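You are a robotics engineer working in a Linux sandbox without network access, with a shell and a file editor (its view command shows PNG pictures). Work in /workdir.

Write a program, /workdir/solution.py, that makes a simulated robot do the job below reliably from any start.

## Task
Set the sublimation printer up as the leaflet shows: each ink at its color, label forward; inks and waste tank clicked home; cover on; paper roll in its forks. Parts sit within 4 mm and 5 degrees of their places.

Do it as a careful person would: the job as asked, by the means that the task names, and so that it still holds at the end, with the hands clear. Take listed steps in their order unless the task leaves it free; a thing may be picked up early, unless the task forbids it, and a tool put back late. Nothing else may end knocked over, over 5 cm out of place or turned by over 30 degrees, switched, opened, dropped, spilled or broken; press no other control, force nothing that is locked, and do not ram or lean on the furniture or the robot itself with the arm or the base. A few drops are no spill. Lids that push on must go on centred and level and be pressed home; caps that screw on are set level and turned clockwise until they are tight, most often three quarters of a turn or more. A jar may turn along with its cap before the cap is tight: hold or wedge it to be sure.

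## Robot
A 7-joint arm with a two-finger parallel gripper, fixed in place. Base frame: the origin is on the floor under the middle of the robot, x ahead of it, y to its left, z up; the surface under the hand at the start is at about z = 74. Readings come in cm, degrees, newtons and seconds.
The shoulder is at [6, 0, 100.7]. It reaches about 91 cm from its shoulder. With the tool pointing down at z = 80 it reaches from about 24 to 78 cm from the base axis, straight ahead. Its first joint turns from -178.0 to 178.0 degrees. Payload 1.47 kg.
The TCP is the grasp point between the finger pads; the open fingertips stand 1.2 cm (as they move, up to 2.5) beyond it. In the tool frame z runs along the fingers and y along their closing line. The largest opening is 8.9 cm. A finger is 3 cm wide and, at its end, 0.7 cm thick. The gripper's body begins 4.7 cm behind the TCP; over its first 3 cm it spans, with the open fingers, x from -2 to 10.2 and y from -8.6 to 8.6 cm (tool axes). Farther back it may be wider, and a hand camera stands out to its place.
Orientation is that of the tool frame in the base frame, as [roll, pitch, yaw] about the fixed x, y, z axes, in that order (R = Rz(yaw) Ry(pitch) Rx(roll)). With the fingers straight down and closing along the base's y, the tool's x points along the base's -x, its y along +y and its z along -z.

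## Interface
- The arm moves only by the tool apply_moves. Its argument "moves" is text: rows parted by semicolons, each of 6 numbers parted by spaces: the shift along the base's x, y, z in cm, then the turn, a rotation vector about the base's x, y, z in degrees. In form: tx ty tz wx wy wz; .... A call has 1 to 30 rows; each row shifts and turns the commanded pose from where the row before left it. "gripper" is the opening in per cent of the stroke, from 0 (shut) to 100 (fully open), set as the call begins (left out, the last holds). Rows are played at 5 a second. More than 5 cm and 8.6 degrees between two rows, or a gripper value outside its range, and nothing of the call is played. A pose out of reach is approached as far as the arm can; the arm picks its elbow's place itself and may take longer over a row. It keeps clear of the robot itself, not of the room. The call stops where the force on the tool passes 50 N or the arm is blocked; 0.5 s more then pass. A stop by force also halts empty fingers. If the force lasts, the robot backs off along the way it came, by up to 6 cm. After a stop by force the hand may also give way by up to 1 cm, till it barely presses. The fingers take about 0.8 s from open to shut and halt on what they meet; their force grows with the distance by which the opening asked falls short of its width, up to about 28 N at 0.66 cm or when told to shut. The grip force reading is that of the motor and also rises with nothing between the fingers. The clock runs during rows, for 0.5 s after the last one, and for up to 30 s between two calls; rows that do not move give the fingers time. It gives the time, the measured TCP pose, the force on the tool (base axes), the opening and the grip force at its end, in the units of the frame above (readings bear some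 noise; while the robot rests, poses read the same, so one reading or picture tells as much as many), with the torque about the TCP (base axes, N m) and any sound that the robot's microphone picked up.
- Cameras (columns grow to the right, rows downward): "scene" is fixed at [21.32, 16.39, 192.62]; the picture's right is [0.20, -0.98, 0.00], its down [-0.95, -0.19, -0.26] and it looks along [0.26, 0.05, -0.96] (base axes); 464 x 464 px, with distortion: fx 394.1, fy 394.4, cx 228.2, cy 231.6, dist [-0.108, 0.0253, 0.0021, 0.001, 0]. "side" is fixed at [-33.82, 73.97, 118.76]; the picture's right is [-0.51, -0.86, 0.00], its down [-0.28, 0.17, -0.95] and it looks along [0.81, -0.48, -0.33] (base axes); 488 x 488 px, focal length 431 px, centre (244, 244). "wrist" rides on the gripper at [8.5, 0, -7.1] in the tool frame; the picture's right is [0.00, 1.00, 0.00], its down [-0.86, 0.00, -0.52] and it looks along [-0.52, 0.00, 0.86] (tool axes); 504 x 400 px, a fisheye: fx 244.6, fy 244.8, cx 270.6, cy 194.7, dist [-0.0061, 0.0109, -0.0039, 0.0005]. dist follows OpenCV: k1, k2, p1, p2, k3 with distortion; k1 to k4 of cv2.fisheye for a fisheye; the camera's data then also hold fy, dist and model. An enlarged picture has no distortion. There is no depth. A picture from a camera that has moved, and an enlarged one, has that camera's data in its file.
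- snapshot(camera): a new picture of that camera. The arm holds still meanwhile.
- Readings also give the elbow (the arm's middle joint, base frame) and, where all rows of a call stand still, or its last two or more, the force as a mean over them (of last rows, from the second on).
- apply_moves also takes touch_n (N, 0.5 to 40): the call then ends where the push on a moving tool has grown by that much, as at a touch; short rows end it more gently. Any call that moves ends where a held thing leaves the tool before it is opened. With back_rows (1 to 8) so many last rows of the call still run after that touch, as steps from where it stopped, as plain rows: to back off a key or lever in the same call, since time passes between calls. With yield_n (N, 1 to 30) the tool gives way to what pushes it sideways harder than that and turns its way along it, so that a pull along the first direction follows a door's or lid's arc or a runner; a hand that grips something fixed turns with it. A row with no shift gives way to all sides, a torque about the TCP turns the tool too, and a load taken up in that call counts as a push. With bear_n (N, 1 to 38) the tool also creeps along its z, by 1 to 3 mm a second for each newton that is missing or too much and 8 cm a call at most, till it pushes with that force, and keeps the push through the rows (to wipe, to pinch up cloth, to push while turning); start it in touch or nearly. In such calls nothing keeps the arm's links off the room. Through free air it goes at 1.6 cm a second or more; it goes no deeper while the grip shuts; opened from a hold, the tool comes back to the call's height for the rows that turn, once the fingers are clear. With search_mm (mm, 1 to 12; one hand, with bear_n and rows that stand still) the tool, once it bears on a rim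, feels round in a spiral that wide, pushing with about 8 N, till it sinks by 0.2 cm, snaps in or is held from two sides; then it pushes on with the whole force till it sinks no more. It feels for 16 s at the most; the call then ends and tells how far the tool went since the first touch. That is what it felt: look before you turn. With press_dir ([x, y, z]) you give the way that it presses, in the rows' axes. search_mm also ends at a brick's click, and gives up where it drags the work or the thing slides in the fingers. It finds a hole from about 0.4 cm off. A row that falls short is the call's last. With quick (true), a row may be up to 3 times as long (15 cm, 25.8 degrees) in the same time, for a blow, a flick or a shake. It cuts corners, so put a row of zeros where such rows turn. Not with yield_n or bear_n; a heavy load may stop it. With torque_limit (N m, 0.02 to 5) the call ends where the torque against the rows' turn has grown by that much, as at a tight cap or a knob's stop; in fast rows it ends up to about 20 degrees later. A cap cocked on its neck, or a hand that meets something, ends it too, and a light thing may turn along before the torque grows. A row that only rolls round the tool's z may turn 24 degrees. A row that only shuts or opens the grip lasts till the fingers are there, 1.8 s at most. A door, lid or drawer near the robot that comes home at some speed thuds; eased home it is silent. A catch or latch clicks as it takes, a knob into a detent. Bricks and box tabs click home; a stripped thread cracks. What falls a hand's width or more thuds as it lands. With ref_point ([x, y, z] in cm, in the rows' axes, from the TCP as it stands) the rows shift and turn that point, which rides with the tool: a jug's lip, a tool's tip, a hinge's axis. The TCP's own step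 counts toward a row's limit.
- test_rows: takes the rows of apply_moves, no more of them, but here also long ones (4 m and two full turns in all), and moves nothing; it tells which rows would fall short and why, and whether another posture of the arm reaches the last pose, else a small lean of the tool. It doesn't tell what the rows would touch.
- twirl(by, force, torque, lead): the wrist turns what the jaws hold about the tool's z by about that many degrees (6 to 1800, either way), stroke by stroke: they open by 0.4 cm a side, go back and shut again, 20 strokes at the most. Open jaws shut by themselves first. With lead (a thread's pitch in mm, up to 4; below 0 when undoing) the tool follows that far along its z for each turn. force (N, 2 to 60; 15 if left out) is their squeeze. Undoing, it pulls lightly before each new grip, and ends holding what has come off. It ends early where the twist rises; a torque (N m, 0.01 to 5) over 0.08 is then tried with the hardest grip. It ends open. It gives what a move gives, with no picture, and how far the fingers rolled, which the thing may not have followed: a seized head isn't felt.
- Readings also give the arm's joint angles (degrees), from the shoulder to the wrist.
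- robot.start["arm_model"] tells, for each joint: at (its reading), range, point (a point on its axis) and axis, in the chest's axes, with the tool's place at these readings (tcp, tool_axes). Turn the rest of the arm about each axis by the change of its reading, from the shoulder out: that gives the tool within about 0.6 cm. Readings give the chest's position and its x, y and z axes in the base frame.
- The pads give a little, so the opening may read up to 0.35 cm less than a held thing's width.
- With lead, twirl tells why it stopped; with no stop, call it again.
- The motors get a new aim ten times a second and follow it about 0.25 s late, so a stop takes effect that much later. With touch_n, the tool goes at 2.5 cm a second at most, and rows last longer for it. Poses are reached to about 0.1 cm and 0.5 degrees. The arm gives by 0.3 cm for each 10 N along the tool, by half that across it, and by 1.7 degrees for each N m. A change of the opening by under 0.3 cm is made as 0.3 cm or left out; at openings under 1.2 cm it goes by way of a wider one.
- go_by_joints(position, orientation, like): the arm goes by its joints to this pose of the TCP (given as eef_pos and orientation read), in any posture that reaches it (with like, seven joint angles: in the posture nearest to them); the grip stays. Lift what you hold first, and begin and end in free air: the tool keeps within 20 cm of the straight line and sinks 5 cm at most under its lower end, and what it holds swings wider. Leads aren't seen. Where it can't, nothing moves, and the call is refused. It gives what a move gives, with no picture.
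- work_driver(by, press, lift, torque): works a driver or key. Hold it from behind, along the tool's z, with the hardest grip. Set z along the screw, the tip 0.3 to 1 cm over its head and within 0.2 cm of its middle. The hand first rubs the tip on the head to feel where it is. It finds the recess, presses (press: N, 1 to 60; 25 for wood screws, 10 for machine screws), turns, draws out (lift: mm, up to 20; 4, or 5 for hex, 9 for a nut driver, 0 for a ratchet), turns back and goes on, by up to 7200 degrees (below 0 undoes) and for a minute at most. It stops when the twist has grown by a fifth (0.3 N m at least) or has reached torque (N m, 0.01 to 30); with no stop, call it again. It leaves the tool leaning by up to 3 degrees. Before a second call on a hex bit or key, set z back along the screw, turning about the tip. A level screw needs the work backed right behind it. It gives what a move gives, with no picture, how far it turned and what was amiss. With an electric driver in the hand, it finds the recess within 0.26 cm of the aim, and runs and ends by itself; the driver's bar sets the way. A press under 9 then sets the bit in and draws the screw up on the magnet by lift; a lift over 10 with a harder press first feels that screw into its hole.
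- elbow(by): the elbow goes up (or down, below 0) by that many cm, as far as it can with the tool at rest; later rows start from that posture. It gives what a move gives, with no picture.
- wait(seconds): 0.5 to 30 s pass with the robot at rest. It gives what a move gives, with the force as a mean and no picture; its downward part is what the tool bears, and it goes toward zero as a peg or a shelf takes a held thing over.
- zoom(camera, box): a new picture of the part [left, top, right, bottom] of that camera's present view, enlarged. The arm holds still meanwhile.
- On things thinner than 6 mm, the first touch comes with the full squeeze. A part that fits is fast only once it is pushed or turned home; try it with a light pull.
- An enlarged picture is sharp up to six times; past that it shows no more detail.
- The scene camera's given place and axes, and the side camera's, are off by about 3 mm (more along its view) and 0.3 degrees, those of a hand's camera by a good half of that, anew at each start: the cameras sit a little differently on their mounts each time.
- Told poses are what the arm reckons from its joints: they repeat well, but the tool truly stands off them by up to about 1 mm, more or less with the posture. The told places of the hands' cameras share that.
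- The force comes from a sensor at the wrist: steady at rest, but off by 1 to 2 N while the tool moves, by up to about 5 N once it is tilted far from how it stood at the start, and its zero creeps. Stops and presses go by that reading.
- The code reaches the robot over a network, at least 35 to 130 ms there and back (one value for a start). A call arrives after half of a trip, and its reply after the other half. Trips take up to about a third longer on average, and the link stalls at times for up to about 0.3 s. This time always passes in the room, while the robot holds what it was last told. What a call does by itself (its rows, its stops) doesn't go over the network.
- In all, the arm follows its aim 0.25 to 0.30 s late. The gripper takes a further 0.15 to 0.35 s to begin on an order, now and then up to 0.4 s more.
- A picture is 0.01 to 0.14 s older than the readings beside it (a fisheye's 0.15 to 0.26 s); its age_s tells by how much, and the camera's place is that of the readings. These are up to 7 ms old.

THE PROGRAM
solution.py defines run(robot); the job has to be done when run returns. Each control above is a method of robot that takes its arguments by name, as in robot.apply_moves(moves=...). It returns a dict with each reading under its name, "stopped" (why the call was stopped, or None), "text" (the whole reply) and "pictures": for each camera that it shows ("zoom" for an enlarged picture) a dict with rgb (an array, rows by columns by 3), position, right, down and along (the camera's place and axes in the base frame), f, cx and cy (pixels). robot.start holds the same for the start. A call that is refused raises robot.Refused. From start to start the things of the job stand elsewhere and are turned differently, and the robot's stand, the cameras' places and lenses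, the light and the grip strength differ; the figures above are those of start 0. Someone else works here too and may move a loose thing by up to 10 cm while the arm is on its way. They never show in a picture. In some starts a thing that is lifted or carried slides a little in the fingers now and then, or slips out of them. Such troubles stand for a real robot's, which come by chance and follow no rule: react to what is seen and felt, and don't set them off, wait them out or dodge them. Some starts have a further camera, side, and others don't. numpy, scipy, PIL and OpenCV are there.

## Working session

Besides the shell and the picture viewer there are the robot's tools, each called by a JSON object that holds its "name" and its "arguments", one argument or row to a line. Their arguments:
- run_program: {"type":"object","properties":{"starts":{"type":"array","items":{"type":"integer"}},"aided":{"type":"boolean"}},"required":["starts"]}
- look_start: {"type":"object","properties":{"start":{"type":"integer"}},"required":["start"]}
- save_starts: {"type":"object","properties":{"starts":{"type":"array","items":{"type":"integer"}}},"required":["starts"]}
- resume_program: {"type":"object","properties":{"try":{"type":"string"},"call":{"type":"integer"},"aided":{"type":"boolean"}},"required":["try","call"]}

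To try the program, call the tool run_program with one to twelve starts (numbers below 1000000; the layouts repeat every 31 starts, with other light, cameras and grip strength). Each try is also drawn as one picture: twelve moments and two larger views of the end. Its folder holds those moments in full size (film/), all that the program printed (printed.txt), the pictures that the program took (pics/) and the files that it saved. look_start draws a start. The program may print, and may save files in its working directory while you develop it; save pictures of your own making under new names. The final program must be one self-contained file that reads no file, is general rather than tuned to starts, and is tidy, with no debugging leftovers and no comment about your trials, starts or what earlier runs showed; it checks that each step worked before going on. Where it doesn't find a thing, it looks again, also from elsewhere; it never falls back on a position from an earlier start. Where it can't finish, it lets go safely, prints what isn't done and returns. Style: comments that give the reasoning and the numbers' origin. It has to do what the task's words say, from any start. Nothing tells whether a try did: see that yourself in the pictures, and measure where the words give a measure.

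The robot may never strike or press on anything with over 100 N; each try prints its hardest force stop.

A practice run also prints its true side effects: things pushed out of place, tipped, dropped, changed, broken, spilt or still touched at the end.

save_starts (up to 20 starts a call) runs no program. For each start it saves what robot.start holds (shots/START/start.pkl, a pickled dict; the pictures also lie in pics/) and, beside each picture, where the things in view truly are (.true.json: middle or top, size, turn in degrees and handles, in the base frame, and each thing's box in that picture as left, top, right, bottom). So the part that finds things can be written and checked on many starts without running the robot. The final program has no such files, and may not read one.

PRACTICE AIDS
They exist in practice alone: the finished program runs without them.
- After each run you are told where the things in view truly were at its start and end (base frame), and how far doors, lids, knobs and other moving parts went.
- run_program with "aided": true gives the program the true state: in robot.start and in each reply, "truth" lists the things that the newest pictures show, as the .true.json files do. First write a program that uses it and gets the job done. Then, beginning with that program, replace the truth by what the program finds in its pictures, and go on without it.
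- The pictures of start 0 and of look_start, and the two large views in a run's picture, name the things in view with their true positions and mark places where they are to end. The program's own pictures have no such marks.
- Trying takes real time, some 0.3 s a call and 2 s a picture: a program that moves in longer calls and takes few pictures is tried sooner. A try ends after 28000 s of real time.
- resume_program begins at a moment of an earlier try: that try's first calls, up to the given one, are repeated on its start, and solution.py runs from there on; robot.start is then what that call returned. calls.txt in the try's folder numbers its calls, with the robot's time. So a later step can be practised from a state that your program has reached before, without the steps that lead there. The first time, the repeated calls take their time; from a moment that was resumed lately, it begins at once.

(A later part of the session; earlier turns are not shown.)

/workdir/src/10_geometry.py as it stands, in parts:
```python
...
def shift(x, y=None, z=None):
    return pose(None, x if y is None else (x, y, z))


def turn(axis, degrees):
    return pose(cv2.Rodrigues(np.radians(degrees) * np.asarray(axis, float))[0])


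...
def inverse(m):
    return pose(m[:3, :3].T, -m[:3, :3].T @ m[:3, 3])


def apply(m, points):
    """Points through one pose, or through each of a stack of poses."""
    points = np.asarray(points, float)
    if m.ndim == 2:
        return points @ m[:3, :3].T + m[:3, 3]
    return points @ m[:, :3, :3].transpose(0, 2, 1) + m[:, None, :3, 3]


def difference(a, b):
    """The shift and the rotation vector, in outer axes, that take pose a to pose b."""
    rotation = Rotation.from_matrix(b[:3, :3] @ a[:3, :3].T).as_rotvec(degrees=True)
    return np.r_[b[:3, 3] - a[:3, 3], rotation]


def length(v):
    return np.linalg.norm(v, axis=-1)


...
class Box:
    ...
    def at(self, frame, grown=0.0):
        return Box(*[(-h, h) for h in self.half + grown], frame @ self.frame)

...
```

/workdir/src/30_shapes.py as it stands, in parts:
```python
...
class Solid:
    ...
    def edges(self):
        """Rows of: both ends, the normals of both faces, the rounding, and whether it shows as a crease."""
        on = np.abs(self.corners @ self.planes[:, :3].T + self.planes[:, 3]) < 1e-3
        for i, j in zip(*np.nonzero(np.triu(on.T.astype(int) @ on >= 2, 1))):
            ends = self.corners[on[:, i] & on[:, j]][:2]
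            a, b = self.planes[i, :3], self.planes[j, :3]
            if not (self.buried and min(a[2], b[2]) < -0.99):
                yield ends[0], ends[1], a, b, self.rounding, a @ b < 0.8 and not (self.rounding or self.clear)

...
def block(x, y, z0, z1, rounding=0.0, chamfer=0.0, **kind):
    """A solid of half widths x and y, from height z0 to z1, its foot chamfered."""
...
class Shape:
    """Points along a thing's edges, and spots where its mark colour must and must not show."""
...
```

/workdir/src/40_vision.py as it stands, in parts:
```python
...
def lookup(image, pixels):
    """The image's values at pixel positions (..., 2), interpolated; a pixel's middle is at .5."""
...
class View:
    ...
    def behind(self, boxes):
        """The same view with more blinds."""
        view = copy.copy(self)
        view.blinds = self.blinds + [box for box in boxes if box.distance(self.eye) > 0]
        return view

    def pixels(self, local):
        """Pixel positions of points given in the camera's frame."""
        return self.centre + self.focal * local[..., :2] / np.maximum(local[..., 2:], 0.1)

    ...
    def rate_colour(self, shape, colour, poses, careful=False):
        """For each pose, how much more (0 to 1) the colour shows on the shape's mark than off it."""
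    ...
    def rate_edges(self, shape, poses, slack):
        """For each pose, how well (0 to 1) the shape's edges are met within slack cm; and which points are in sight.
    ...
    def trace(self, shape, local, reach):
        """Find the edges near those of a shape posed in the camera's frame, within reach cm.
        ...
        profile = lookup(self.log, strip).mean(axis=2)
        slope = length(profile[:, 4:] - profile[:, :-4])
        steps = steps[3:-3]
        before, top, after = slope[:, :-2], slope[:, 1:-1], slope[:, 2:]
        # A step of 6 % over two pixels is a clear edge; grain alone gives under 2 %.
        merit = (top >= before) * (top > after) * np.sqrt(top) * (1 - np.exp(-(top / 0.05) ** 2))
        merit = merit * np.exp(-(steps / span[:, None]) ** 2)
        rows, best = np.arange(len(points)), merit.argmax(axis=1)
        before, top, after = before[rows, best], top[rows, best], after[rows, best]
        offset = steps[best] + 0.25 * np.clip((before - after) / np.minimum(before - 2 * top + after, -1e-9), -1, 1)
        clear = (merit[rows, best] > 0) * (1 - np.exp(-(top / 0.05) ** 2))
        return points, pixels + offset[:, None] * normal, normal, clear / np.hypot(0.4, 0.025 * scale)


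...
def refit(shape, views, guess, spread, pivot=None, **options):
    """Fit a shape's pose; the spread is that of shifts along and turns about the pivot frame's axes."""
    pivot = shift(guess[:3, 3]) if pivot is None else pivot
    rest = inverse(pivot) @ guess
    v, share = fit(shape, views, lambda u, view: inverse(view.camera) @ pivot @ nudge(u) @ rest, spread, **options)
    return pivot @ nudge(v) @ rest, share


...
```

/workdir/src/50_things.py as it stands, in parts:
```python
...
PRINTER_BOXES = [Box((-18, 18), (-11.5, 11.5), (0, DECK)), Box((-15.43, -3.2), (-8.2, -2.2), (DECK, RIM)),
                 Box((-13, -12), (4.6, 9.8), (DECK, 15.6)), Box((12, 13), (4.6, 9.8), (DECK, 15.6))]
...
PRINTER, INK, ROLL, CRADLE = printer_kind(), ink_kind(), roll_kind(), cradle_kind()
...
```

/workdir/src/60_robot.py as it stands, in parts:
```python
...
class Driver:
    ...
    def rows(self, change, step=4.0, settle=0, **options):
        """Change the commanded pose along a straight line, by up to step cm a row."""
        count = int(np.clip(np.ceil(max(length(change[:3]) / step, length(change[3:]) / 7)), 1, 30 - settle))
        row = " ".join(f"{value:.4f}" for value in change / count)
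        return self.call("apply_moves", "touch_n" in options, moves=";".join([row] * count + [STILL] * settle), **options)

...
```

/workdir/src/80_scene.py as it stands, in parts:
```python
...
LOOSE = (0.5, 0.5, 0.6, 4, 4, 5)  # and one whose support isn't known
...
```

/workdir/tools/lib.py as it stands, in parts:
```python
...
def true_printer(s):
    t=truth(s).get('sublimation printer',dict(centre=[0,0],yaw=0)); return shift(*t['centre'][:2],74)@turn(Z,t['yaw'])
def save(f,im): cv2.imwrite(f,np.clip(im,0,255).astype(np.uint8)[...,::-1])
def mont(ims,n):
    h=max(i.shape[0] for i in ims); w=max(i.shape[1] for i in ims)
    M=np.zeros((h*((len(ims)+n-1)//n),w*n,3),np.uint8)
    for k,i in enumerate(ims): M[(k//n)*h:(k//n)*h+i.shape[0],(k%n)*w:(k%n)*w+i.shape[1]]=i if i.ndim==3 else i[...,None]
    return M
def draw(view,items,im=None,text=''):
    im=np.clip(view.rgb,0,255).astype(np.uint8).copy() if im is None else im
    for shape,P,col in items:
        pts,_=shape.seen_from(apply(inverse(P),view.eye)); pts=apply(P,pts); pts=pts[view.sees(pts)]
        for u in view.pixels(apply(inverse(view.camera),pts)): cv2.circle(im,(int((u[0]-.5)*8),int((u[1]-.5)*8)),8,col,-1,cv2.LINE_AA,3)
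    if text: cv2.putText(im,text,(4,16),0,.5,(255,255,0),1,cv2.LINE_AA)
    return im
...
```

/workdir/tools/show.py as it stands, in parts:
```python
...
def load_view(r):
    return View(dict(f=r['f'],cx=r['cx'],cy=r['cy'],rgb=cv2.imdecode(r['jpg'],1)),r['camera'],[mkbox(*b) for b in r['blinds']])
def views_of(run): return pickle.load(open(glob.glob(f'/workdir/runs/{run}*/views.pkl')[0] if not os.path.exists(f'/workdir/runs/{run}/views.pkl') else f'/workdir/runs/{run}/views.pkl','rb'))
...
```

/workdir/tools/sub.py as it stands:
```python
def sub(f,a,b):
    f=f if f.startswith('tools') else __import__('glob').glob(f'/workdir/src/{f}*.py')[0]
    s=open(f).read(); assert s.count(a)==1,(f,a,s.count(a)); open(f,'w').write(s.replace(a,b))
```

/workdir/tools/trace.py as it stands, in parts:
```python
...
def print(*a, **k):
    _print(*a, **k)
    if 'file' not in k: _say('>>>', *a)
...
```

View /tmp/a.png

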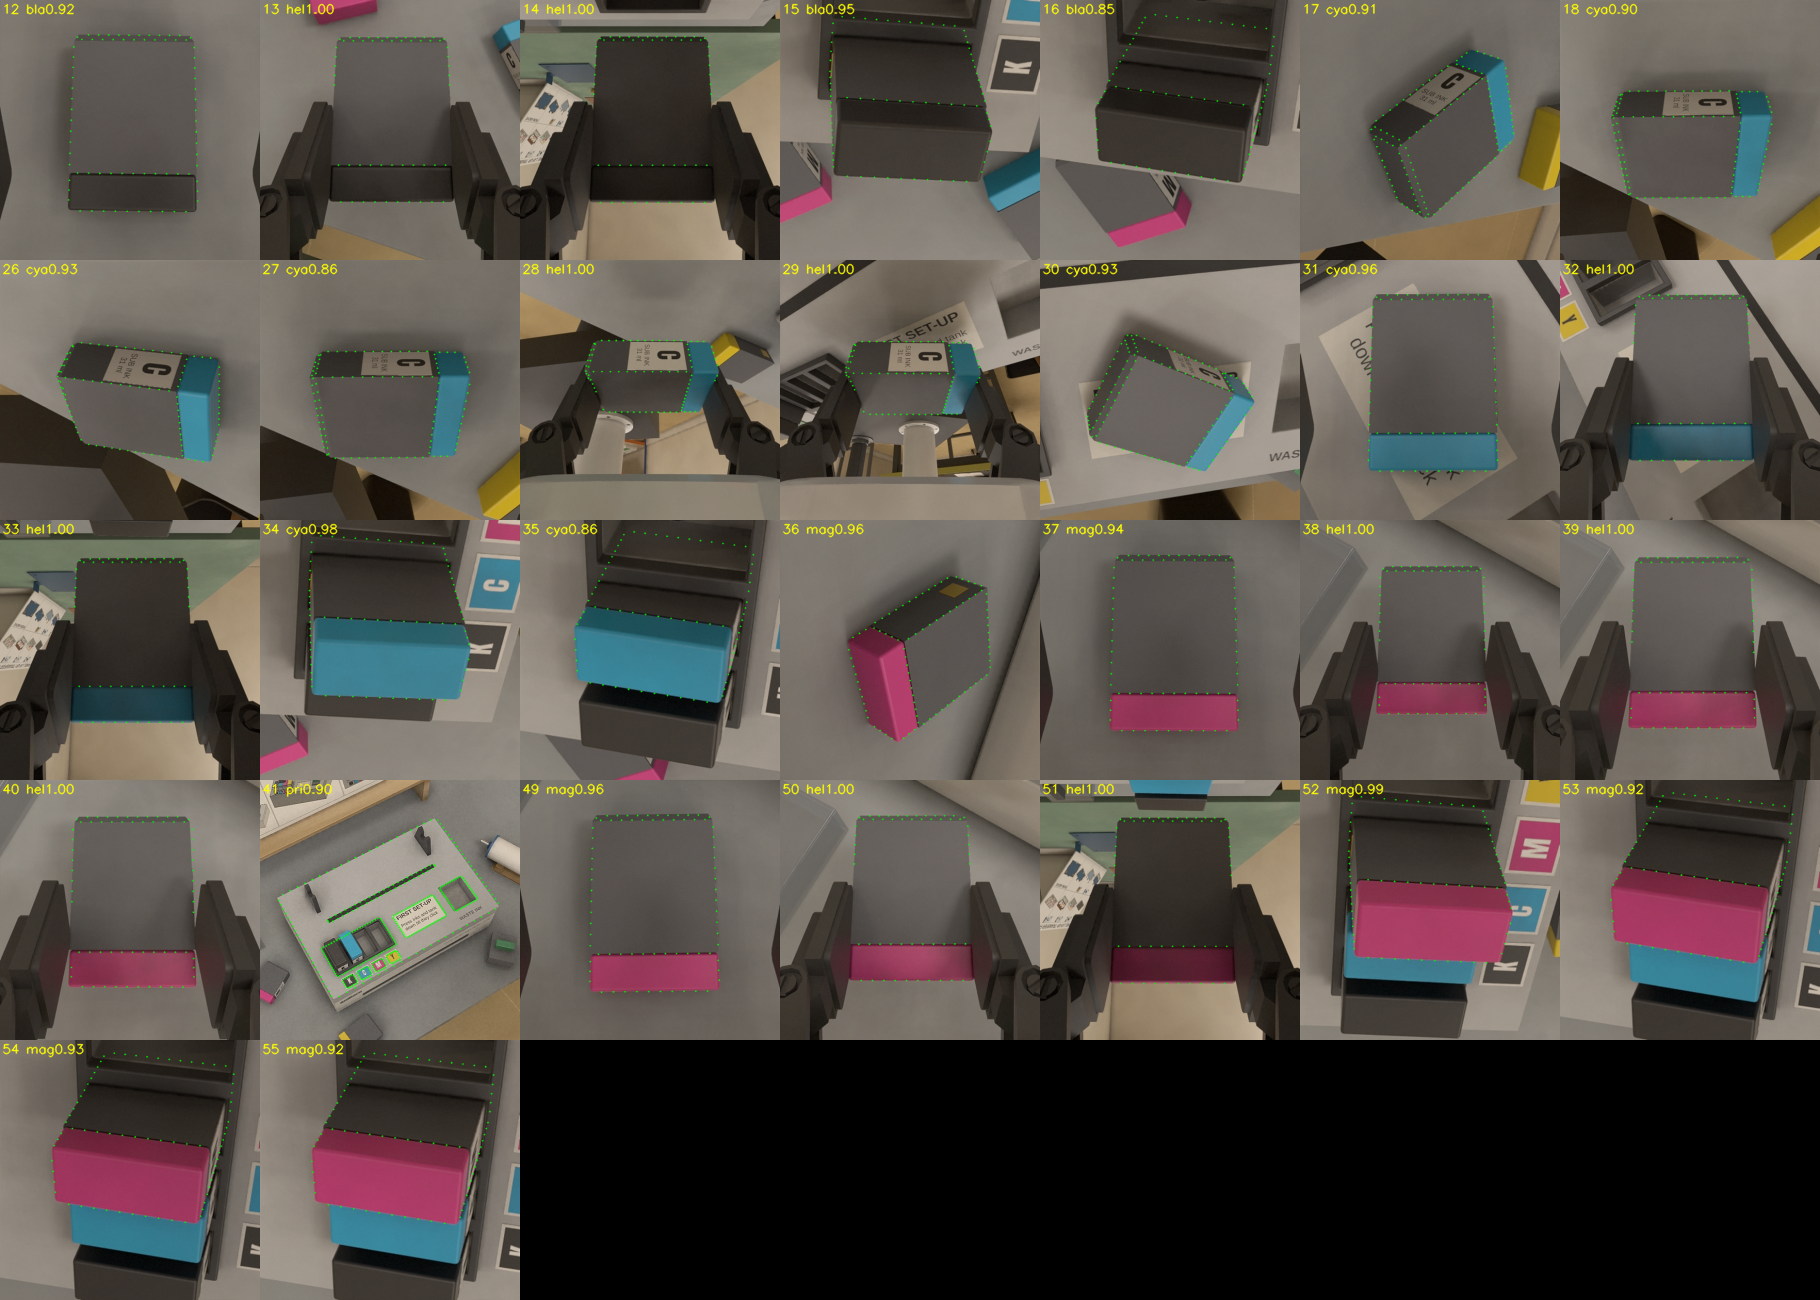

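View /tmp/b.png

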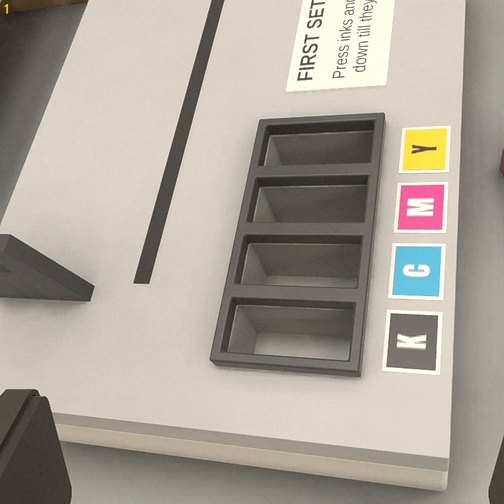

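```bash
cd /workdir; awk '$2>92 && $2<101' runs/013_start1/calls.txt | cut -c1-100; cat > /tmp/t6.py <<'EOF'
exec(open('/workdir/tools/show.py').read())
np.set_printoptions(precision=2,suppress=True,linewidth=200)
V=views_of('013_start4'); v=load_view(V[1]); P=V[1]['marks'][0][3]
v=v.behind([b.at(P,-0.1) for b in PRINTER_BOXES])
print(v.rate_edges(PRINTER.shape,P[None],.08)[0], v.rate_edges(PRINTER.shape,P[None],.08)[1].mean(), v.rate_colour(PRINTER.shape,'black',P[None],True), refit(PRINTER.shape,[v],P,(1,1,.05,.05,.05,3))[1])
save('/tmp/a.png',draw(v,[(PRINTER.shape,P,(0,255,0))]))
print(difference(true_printer(4),P), V[0]['marks'][0][3][:3,3])
EOF
python /tmp/t6.py
```

```text
63 93.2 s go_by_joints
64 94.4 s apply_moves
65 95.6 s apply_moves
66 97.4 s apply_moves
67 98.4 s apply_moves
68 99.4 s apply_moves
69 100.4 s apply_moves
[0.91] 0.6564102564102564 [0.99] 0.9868421052631579
[-0.14 -0.06 -0.18 -0.01 -0.   -0.05] [ 63.2  -19.04  73.95]
```

View /tmp/a.png

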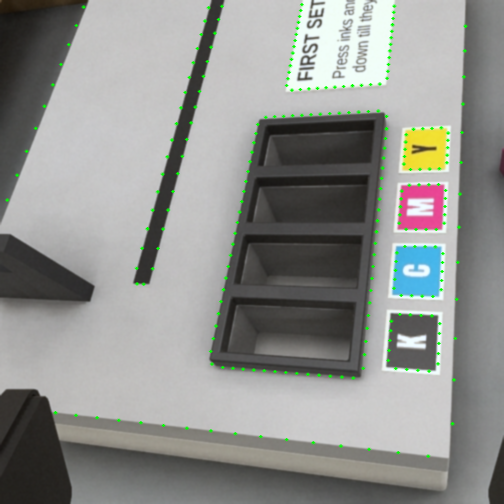

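```bash
cd /workdir; cat > solution.py <<'EOF'
import numpy as np
def run(robot):
    def mv(m,**k):
        r=robot.apply_moves(moves=m,**k); print(m[:34].ljust(34),r['time'],np.round(np.array(r['eef_pos'])-p0,2),np.round(r['orientation'],1),r['wrist_force'],r.get('heard') or '',(r['stopped'] or '')[:30]); return r
    p0=np.array(robot.start['eef_pos']); p0[2]=91.02
    r=robot.start
    for i in range(14):
        F=np.array(r['wrist_force'])
        if r.get('heard') or F[2]>40: break
        d=np.r_[0.03*F[:2],-0.4]/2
        r=mv(';'.join(['%.3f %.3f %.3f 0 0 0'%tuple(d)]*2))
    mv('0 0 1 0 0 0')
EOF
```

```text
(no output)
```

{"name": "resume_program", "arguments": {
  "try": "runs/013_start1",
  "call": 66
}}

```text
start 1: the program ran to its end; ended at 106 s after 9 calls; force stops 0; side effects: none; picture: runs/014_start1/film.png
truly, at the start (base frame, cm): ink bay cover middle [40.6, 50.4, 76.9], turned 137.0 degrees; transfer paper roll middle [72.8, -7.6, 77.7], turned 72.0 degrees; waste ink tank middle [54.0, -3.3, 76.9], turned -88.0 degrees; black ink cartridge middle [23.1, 41.7, 75.1], turned -28.0 degrees; cyan ink cartridge middle [21.9, 29.0, 75.1], turned 173.0 degrees; magenta ink cartridge middle [35.9, 39.9, 75.1], turned -13.0 degrees; yellow ink cartridge middle [30.6, 19.6, 75.1], turned -37.0 degrees; roll cradle middle [72.8, -7.6, 75.1], turned -18.0 degrees; sublimation printer middle [54.7, 20.7, 81.8], turned -45.0 degrees
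truly, at the end (base frame, cm): ink bay cover middle [40.6, 50.4, 76.9], turned 137.0 degrees; transfer paper roll middle [72.8, -7.6, 77.7], turned 72.0 degrees; waste ink tank middle [54.0, -3.3, 76.9], turned -88.0 degrees; black ink cartridge middle [41.2, 26.8, 85.1], turned -45.0 degrees; cyan ink cartridge middle [21.9, 29.0, 75.1], turned 173.0 degrees; magenta ink cartridge middle [35.9, 39.9, 75.1], turned -13.0 degrees; yellow ink cartridge middle [30.6, 19.6, 75.1], turned -37.0 degrees; sublimation printer middle [54.7, 20.7, 81.8], turned -45.0 degrees; leaflet middle [78.9, 45.7, 97.3], turned -45.0 degrees
0.000 0.000 -0.200 0 0 0;0.000 0.0 98.4 [-0.01  0.02  2.2 ] [-1.799e+02  1.000e-01 -1.510e+01] [-0.5, -0.3, 4.7]  
-0.007 -0.004 -0.200 0 0 0;-0.007  99.4 [0.   0.02 1.71] [-1.799e+02  1.000e-01 -1.500e+01] [-0.4, 0.1, 4.8]  
-0.006 0.002 -0.200 0 0 0;-0.006 0 100.4 [0.   0.04 1.66] [-1.798e+02  1.000e-01 -1.510e+01] [-1.9, -1.8, 9.9]  
-0.028 -0.027 -0.200 0 0 0;-0.028  101.4 [0.   0.02 1.54] [-179.7    0.   -15. ] [-2.2, -1.2, 14.2]  
-0.033 -0.018 -0.200 0 0 0;-0.033  102.4 [0.   0.02 1.47] [-179.6    0.   -14.9] [-4.3, -3.4, 20.4]  
-0.065 -0.051 -0.200 0 0 0;-0.065  103.4 [-0.09 -0.1   0.75] [-179.6   -0.2  -15.1] [-1.3, -1.0, 14.5]  
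-0.019 -0.015 -0.200 0 0 0;-0.019  104.4 [-0.12 -0.11  0.46] [-179.5   -0.3  -15.1] [0.3, -0.8, 14.9]  
0.004 -0.012 -0.200 0 0 0;0.004 -0 105.4 [-0.1  -0.12 -0.01] [-179.6   -0.2  -15.1] [-0.9, -1.0, 15.2] snap 
0 0 1 0 0 0                        106.4 [-0.38 -0.33  0.09] [180.    0.2 -15.1] [-0.2, 0.2, 0.2]
```

```bash
cd /workdir; cat > /tmp/t7.py <<'EOF'
exec(open('/workdir/tools/show.py').read())
import inspect
np.set_printoptions(precision=2,suppress=True,linewidth=200)
V=views_of('013_start1')
Pr=shift(54.63,20.79,73.99)@turn(Z,-45.05)
src=open('/workdir/src/40_vision.py').read()
src=src.replace('''        before, top, after = before[rows, best], top[rows, best], after[rows, best]
        offset = steps[best] + 0.25 * np.clip((before - after) / np.minimum(before - 2 * top + after, -1e-9), -1, 1)
''','''        top = top[rows, best]
        light = lookup((self.rgb/255)**G if G else self.log, strip).mean(axis=2)
        rise = length(light[:, 4:] - light[:, :-4])
        near = np.clip(best[:, None] + 1 + np.arange(-3, 4), 1, rise.shape[1] - 2)
        best = near[rows, rise[rows[:, None], near].argmax(axis=1)]
        a, b, c = (rise[rows, best + k] for k in (-1, 0, 1))
        best = best - 1
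        offset = steps[best] + 0.25 * np.clip((a - c) / np.minimum(a - 2 * b + c, -1e-9), -1, 1)
''').replace('(merit[rows, best] > 0)','(merit.max(axis=1) > 0)')
exec(src)
for G in (0,1,1.6,2.2):
    seated=[];lying=[];hand=[]
    for n,r in enumerate(V):
        if length(r['camera'][:3,3]-[50,20,80])>70 or not r['marks']: continue
        k,name,sc,P=r['marks'][-1]
        if k!='INK': continue
        v=load_view(r).behind([b.at(Pr,-.1) for b in PRINTER_BOXES])
        if name=='held':
            if n in (13,14,32,33,50,51,77,78):
                F,sh=refit(INK.shape,[v],P,(0.3,0.05,0.3,0.5,3,0.5),r['tool']); hand.append(inverse(r['tool'])@F@shift(0,0,3.5))
            continue
        F,sh=refit(INK.shape,[v],P,LOOSE); L=inverse(Pr)@F
        if abs(L[2,3]-7.5)<.5 and len(seated)<5: seated.append(apply(L,[0,0,7])[2]-14.6)
        if abs(L[2,2])<.2: lying.append((apply(L,[0,0,3.5])[2]-1.1+1)%10.7-1)
    print(G,'seated',np.array(seated),'lying',np.mean(lying).round(2),np.std(lying).round(2),'hand',np.array([difference(a,b)[[0,2,4]] for a,b in zip(hand[::2],hand[1::2])]).ravel())
EOF
python /tmp/t7.py
```

```text
0 seated [-0.27 -0.25 -0.24 -0.4  -0.38] lying -0.09 0.07 hand [ 0.19 -0.01 -0.85  0.01  0.13  3.15  0.11  0.11  0.75  0.35 -0.05  1.56]
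1 seated [-0.22 -0.29 -0.28 -0.41 -0.38] lying -0.07 0.07 hand [ 0.2  -0.01 -0.66  0.01  0.06  2.69  0.11  0.12  1.06  0.42 -0.1   0.52]
1.6 seated [-0.19 -0.32 -0.31 -0.42 -0.4 ] lying -0.06 0.06 hand [ 0.2  -0.01 -0.65  0.01  0.05  3.24  0.2  -0.01 -1.97  0.44 -0.11  0.54]
2.2 seated [-0.16 -0.35 -0.33 -0.44 -0.41] lying -0.05 0.07 hand [ 0.21 -0.01 -0.62  0.01  0.05  3.42  0.21 -0.02 -2.58  0.44 -0.12  0.72]
```

```bash
cd /workdir; cat > /tmp/t8.py <<'EOF'
exec(open('/workdir/tools/show.py').read())
V=views_of(sys.argv[1]); ims=[]
for n in map(int,sys.argv[2:]):
    r=V[n]; v=load_view(r); k,name,sc,P=r['marks'][-1]; sh=globals()[k].shape
    im=cv2.imdecode(r['jpg'],1)/255.; im=(255*im**0.5).astype(np.uint8); S=1.8; im=cv2.resize(im,None,fx=S,fy=S,interpolation=cv2.INTER_CUBIC)
    L=inverse(v.camera)@P; pts,found,nor,w=v.trace(sh,L,0.12)
    for a,b,c in zip(v.pixels(apply(L,pts)),found,w):
        cv2.circle(im,tuple(((a*S-.5)*8).astype(int)),10,(0,255,0),-1,cv2.LINE_AA,3)
        if c>0.3*w.max(): cv2.circle(im,tuple(((b*S-.5)*8).astype(int)),8,(255,0,0),-1,cv2.LINE_AA,3)
    ims.append(im)
save('/tmp/a.png',mont(ims,2))
EOF
python /tmp/t8.py 013_start1 77 78 14 35
```

```text
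(no output)
```

View /tmp/a.png

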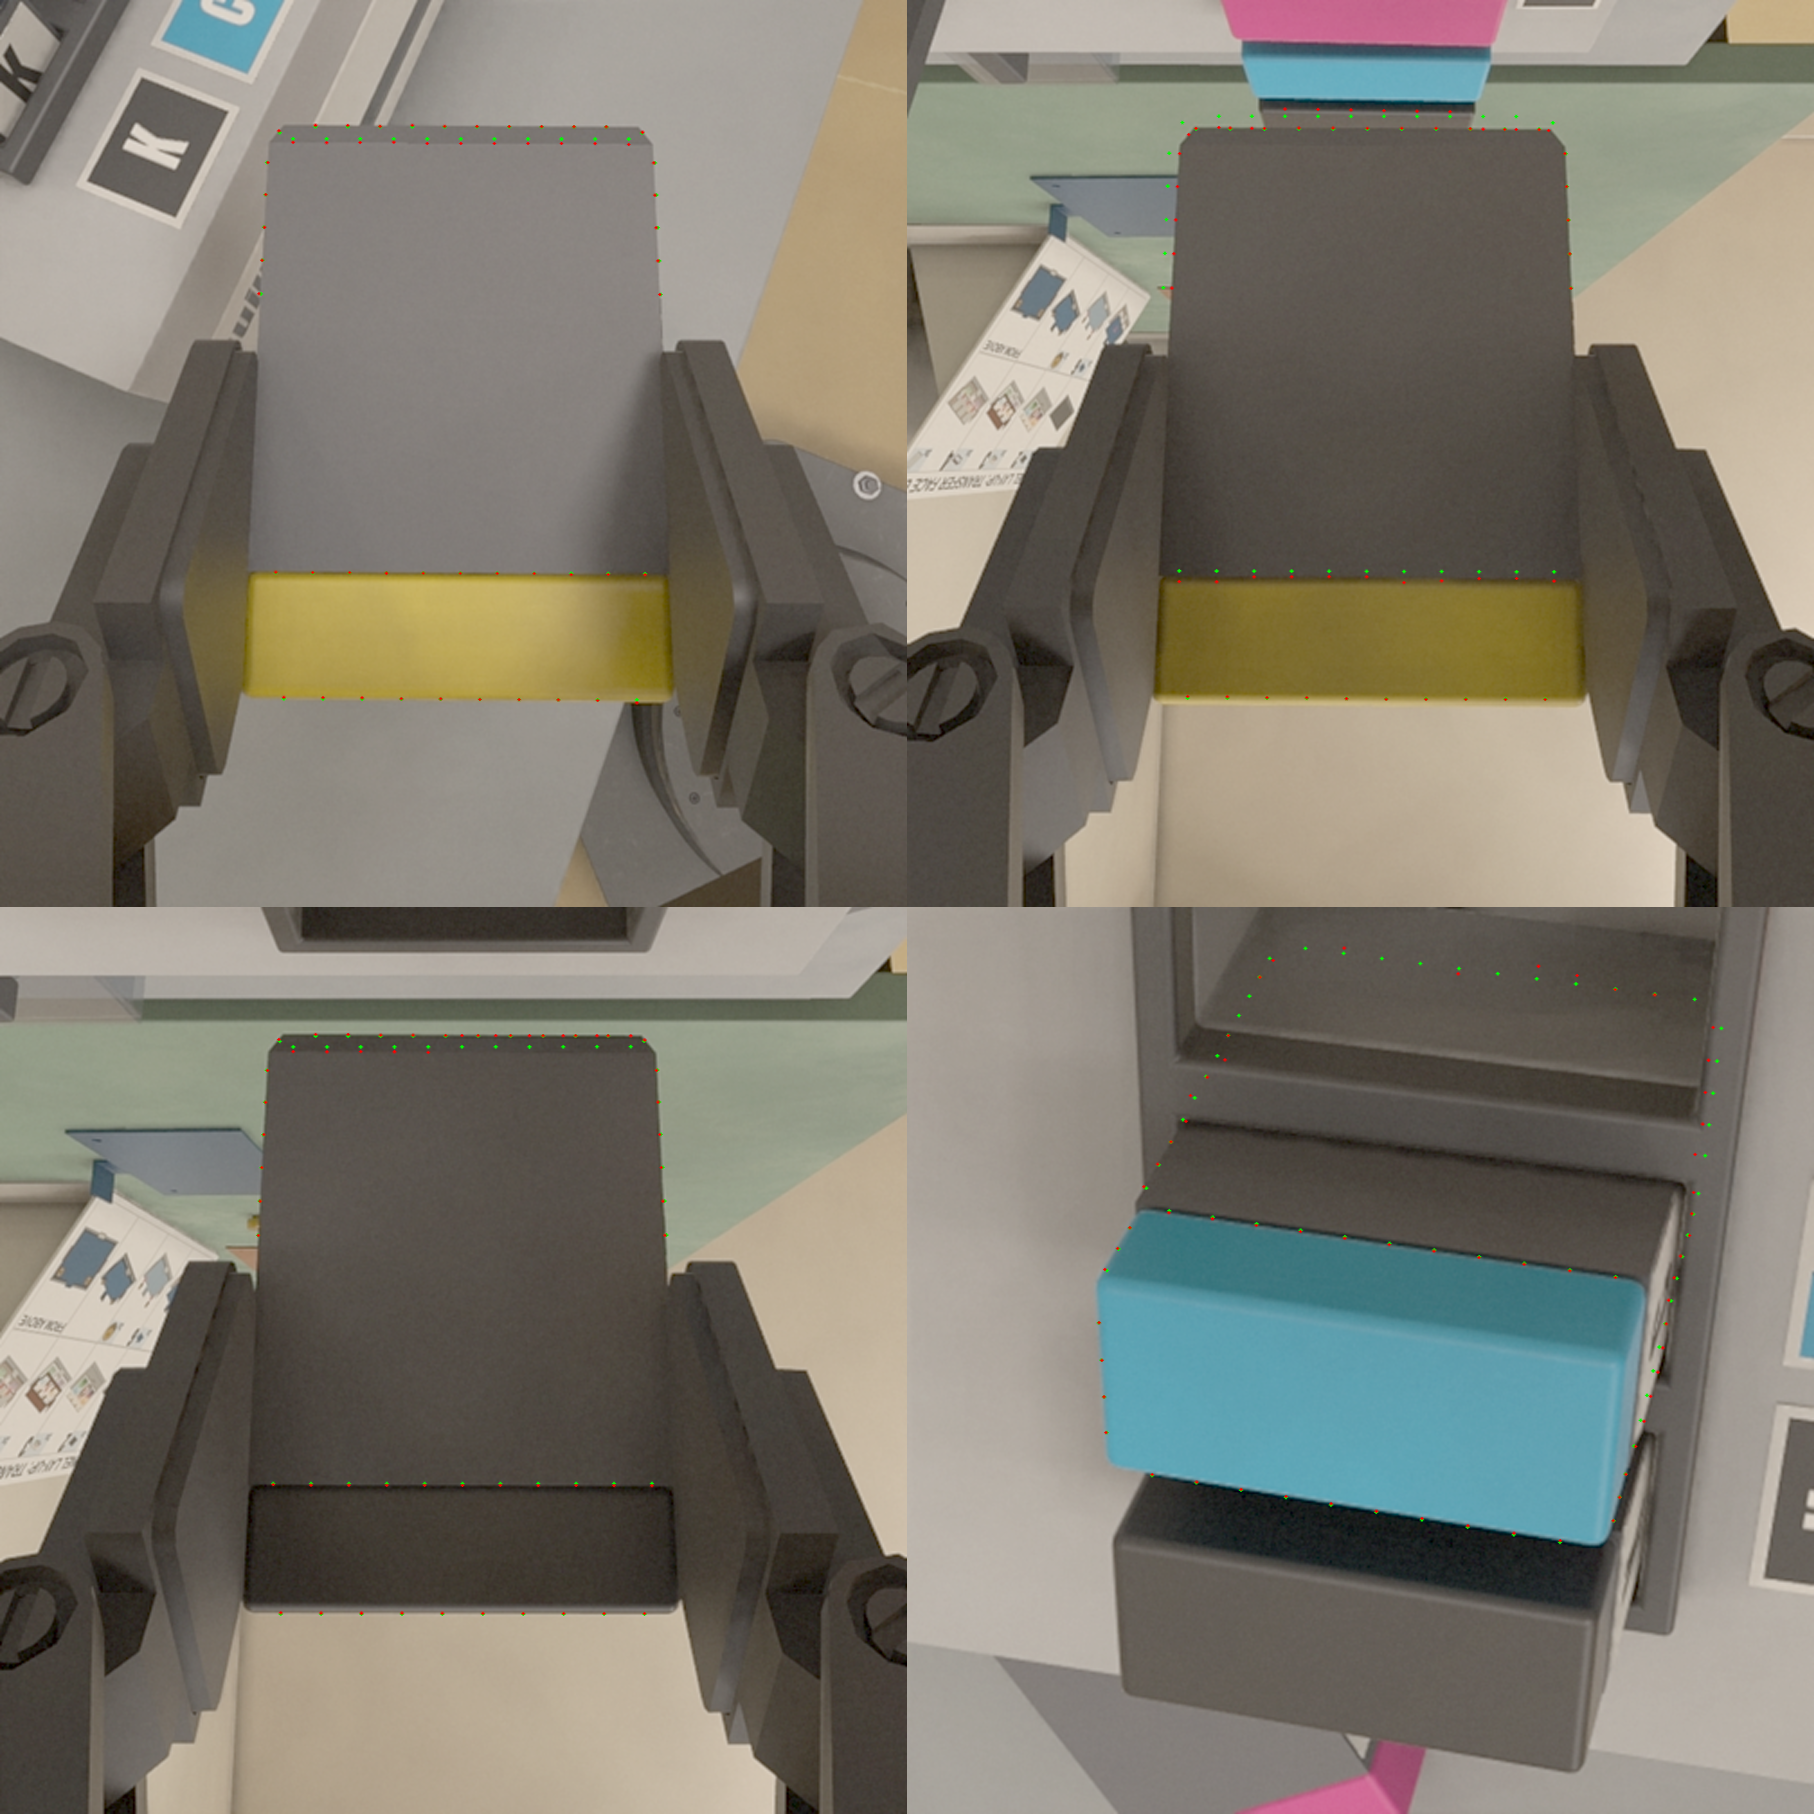

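```bash
cd /workdir; python - <<'EOF'
exec(open('tools/sub.py').read())
sub('30','a @ b < 0.8 and not','a @ b < 0.5 and not')
EOF
cat > /tmp/t7.py <<'EOF'
exec(open('/workdir/tools/show.py').read())
np.set_printoptions(precision=2,suppress=True,linewidth=200)
V=views_of('013_start1')
Pr=shift(54.63,20.79,73.99)@turn(Z,-45.05)
views={n:load_view(r).behind([b.at(Pr,-.1) for b in PRINTER_BOXES]) for n,r in enumerate(V) if length(r['camera'][:3,3]-[50,20,80])<70 and r['marks'] and r['marks'][-1][0]=='INK' and (n<56 or n>64) and n<85}
for rnd,cap,ch,top in ((.12,5.6,.25,7),(.12,5.6,.3,7),(.2,5.6,.3,7),(.2,5.65,.3,7),(.2,5.7,.3,7),(.28,5.65,.3,7),(.2,5.65,.35,7)):
    sh=Shape([block(1.1,2.5,0,cap,chamfer=ch),block(1.1,2.5,cap,top,rounding=rnd,buried=True)],INK.shape.marked,INK.shape.plain,spacing=.3)
    seated=[];lying=[];hand=[];res=[]
    for n,v in views.items():
        r=V[n]; k,name,sc,P=r['marks'][-1]
        if name=='held':
            if n in (13,14,32,33,50,51,77,78):
                P0=r['before'] if n in (13,32,50,77) else r['tool']@inverse(V[n-1]['tool'])@V[n-1]['before']
                F,s=refit(sh,[v],P0,(0.3,0.05,0.3,0.5,3,0.5),r['tool']); T=inverse(r['tool']); hand.append(difference(T@P0,T@F)[[0,2,4]])
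            continue
        F,s=refit(sh,[v],P,LOOSE); L=inverse(Pr)@F
        if abs(L[2,3]-7.5)<.5 and len(seated)<5: seated.append(apply(L,[0,0,7])[2]-14.6)
        if abs(L[2,2])<.2: lying.append((apply(L,[0,0,3.5])[2]-1.1+1)%10.7-1)
        Lc=inverse(v.camera)@F; pts,found,nor,w=v.trace(sh,Lc,.08); res.append(np.minimum(np.abs(((v.pixels(apply(Lc,pts))-found)*nor).sum(1)*w),2).mean())
    hand=np.array(hand)
    print(rnd,cap,ch,'seated',np.array(seated),'lying',np.mean(lying).round(2),np.std(lying).round(2),'hand foot',hand.mean(0),hand.std(0),'res %.3f'%np.mean(res))
EOF
python /tmp/t7.py
```

```text
0.12 5.6 0.25 seated [-0.27 -0.25 -0.41 -0.39 -0.4 ] lying -0.06 0.05 hand foot [0.15 0.02 1.64] [0.1  0.04 1.05] res 0.390
0.12 5.6 0.3 seated [-0.27 -0.24 -0.41 -0.38 -0.41] lying -0.03 0.06 hand foot [0.18 0.   1.84] [0.1  0.04 0.96] res 0.428
0.2 5.6 0.3 seated [-0.08 -0.1  -0.25 -0.24 -0.26] lying 0.01 0.06 hand foot [ 0.19 -0.02  1.57] [0.12 0.07 1.25] res 0.396
0.2 5.65 0.3 seated [-0.02 -0.05 -0.18 -0.14 -0.17] lying 0.02 0.05 hand foot [0.15 0.03 0.37] [0.13 0.06 2.31] res 0.419
0.2 5.7 0.3 seated [ 0.15  0.06 -0.12 -0.08 -0.09] lying 0.02 0.07 hand foot [ 0.12  0.07 -0.76] [0.13 0.05 1.92] res 0.498
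0.28 5.65 0.3 seated [ 0.16  0.12 -0.06 -0.04 -0.04] lying 0.06 0.05 hand foot [0.15 0.01 0.07] [0.14 0.06 2.48] res 0.524
0.2 5.65 0.35 seated [-0.02 -0.05 -0.16 -0.14 -0.15] lying 0.05 0.06 hand foot [0.18 0.01 0.5 ] [0.13 0.06 2.28] res 0.454
```

```bash
cd /workdir; ls; ls src tools runs; wc -l src/*; cat tools/build.sh tools/sub.py tools/trace.py
```

```text
__pycache__
pics
runs
shots
solution.py
src
start0
tools
runs:
002_start1
004_start1
005_start1
006_start1
007_start1
008_start1
009_start1
010_start0
010_start10
010_start11
010_start12
010_start2
010_start3
010_start4
010_start5
010_start6
010_start7
010_start8
010_start9
011_start1
012_start1
013_start1
013_start4
014_start1

src:
10_geometry.py
20_arm.py
30_shapes.py
40_vision.py
50_things.py
60_robot.py
70_plans.py
80_scene.py
90_job.py

tools:
__pycache__
build.sh
dev.py
geo.py
lib.py
mont.py
old.py
show.py
sub.py
trace.py
  122 src/10_geometry.py
  138 src/20_arm.py
   94 src/30_shapes.py
  263 src/40_vision.py
  135 src/50_things.py
  190 src/60_robot.py
  197 src/70_plans.py
  276 src/80_scene.py
  230 src/90_job.py
 1645 total
#!/bin/bash
cd /workdir
cat src/[0-9]*.py | python -c "import sys;print(sys.stdin.read().rstrip())" > solution.py
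[ "$1" = final ] || cat tools/trace.py >> solution.py
python -m py_compile solution.py && wc -l solution.py
def sub(f,a,b):
    f=f if f.startswith('tools') else __import__('glob').glob(f'/workdir/src/{f}*.py')[0]
    s=open(f).read(); assert s.count(a)==1,(f,a,s.count(a)); open(f,'w').write(s.replace(a,b))


# ---- development tracing (not part of the final program) ----
import pickle as _pk, time as _tm, os as _os, traceback as _tb
_log = open('log.txt', 'w'); _views = []; _state = {}
np.set_printoptions(precision=2, suppress=True, linewidth=200)
def _say(*a):
    d = _state.get('driver')
    print(f"[{d.reading['time'] if d else 0:.0f}]", *a, file=_log, flush=True)
def _wrap(cls, name, after=None, before=None):
    old = getattr(cls, name)
    def new(self, *a, **k):
        if before: before(self, *a, **k)
        r = old(self, *a, **k)
        if after: after(self, r, *a, **k)
        return r
    setattr(cls, name, new)
_oldview = View.__init__
def _vinit(self, picture, camera, blinds=()):
    _oldview(self, picture, camera, blinds); self.number = len(_views)
    _views.append(dict(f=picture['f'], cx=picture['cx'], cy=picture['cy'], jpg=cv2.imencode('.png', picture['rgb'])[1], camera=camera, blinds=[(b.half, b.frame) for b in blinds], marks=[]))
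View.__init__ = _vinit
def _rel(P):
    pr = _state['job'].scene.printer
    if P is None: return None
    L = P if pr is None else inverse(pr) @ P
    return np.r_[L[:3, 3], Rotation.from_matrix(L[:3, :3]).as_euler('xyz', degrees=True)] if abs(L[2, 0]) < .9 else np.r_[L[:3, 3], L[:3, 2]]
def _kind(k): return {id(INK): 'INK', id(COVER): 'COVER', id(TANK): 'TANK', id(ROLL): 'ROLL', id(CRADLE): 'CRADLE', id(PRINTER): 'PRINTER'}[id(k)]
import warnings; warnings.simplefilter('ignore', UserWarning)
_wrap(Job, '__init__', lambda s, r, robot: _state.update(driver=s.driver, job=s))
def _call_after(s, r, control, touching=False, **k):
    rd = s.reading
    if rd.get('heard') or rd['stopped'] or length(np.array(rd['wrist_force'])) > 8:
        _say('   ', control, 'z %.2f' % rd['eef_pos'][2], 'F', np.array(rd['wrist_force']), 'w %.2f' % rd['width'], rd.get('heard') or '', (rd['stopped'] or '')[:40])
    if control == 'go_by_joints' and np.abs(np.array(k['like']) - s.joints).max() > 8: _say('    joints off', np.array(k['like']), s.joints)
    if 'fall' in rd['text'] or 'short' in rd['text']: _say('    TEXT', rd['text'][:300])
_wrap(Driver, 'call', _call_after)
_oldtravel = Driver.travel
def _travel(s, goal, obstacles):
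    try: _oldtravel(s, goal, obstacles)
    except Trouble as t: _say('    travel failed', t, s.joints.round(), goal.round()); raise
Driver.travel = _travel
def _match_after(s, r, part, view, batches, spread, earlier=()):
    if r[1] is not None:
        _views[view.number]['marks'].append((_kind(part.kind), part.name, r[0], r[1]))
        if r[0] > 0.25: _say('  match', part.name, 'v%d' % view.number, 'level' if spread is LEVEL else 'loose', '%.2f' % r[0], _rel(r[1]))
_wrap(Scene, 'match', _match_after)
def _mp(s, r, view, *a):
    if r[1] is not None: _views[view.number]['marks'].append(('PRINTER', 'printer', r[0], r[1]))
    _say('  printer v%d %.2f' % (view.number, r[0]), _rel(r[1]))
_wrap(Scene, 'match_printer', _mp)
_wrap(Scene, 'measure_printer', lambda s, r: _say('printer', difference(np.eye(4), s.printer), 'mount', difference(np.eye(4), s.driver.mount_error), [p.name for p in s.parts[:4]]))
_wrap(Scene, 'survey', lambda s, r: [_say('  survey', p.name, _rel(p.pose)) for p in s.parts + [s.cradle]], lambda s: _say('SURVEY'))
_wrap(Scene, 'confirm', lambda s, r, part, *a: r or _say('  NOT confirmed', part.name))
_wrap(Scene, 'read_label', lambda s, r, part, view: _say('  label', part.facing_known, 'x up' if part.pose[2, 0] > .9 else _rel(part.pose)))
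_wrap(Scene, 'offset', lambda s, r, part: length(r[0]) < 5 and _say('  offset', part.name, r[0], '%.1f deg' % r[1]))
_wrap(Planner, 'transfer', lambda s, r, part, *a: _say('PLAN', part.name, len(r), *([] if not r else ['cost %.1f w %.1f lean %.0f/%.0f drop %.1f' % (r[0].cost, r[0].width, lean(r[0].start), lean(r[0].end), r[0].drop), 'home' if r[0].goal.entry else _rel(r[0].goal.pose), r[0].hover.round(), r[0].above.round()])))
def _lih_before(s): _state['g'] = s.held.grasp
def _lih(s, r):
    _views[-1]['marks'].append((_kind(s.held.part.kind), 'held', 1.0, s.driver.tool @ inverse(s.held.grasp))); _views[-1]['before'] = s.driver.tool @ inverse(_state['g']); _views[-1]['tool'] = s.driver.tool; _views[-1]['width'] = s.held.width
    m = shift(s.held.part.kind.middle)
    _say('  in hand v%d' % (len(_views) - 1), difference(inverse(_state['g']) @ m, inverse(s.held.grasp) @ m), 'w %.2f' % s.driver.opening)
_wrap(Job, 'look_in_hand', _lih, _lih_before)
for _n in ('take', 'set_down', 'press', 'recover', 'advance'):
    _wrap(Job, _n, None, lambda s, *a, _n=_n: _say(_n.upper(), getattr(a[0], 'name', '') if a else ''))
_print = print
def print(*a, **k):
    _print(*a, **k)
    if 'file' not in k: _say('>>>', *a)
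_run = run
def run(robot):
    try: _run(robot)
    except Exception: _say(_tb.format_exc()); raise
    finally: _pk.dump(_views, open('views.pkl', 'wb')); _say('cpu %.0f' % _tm.process_time())
```

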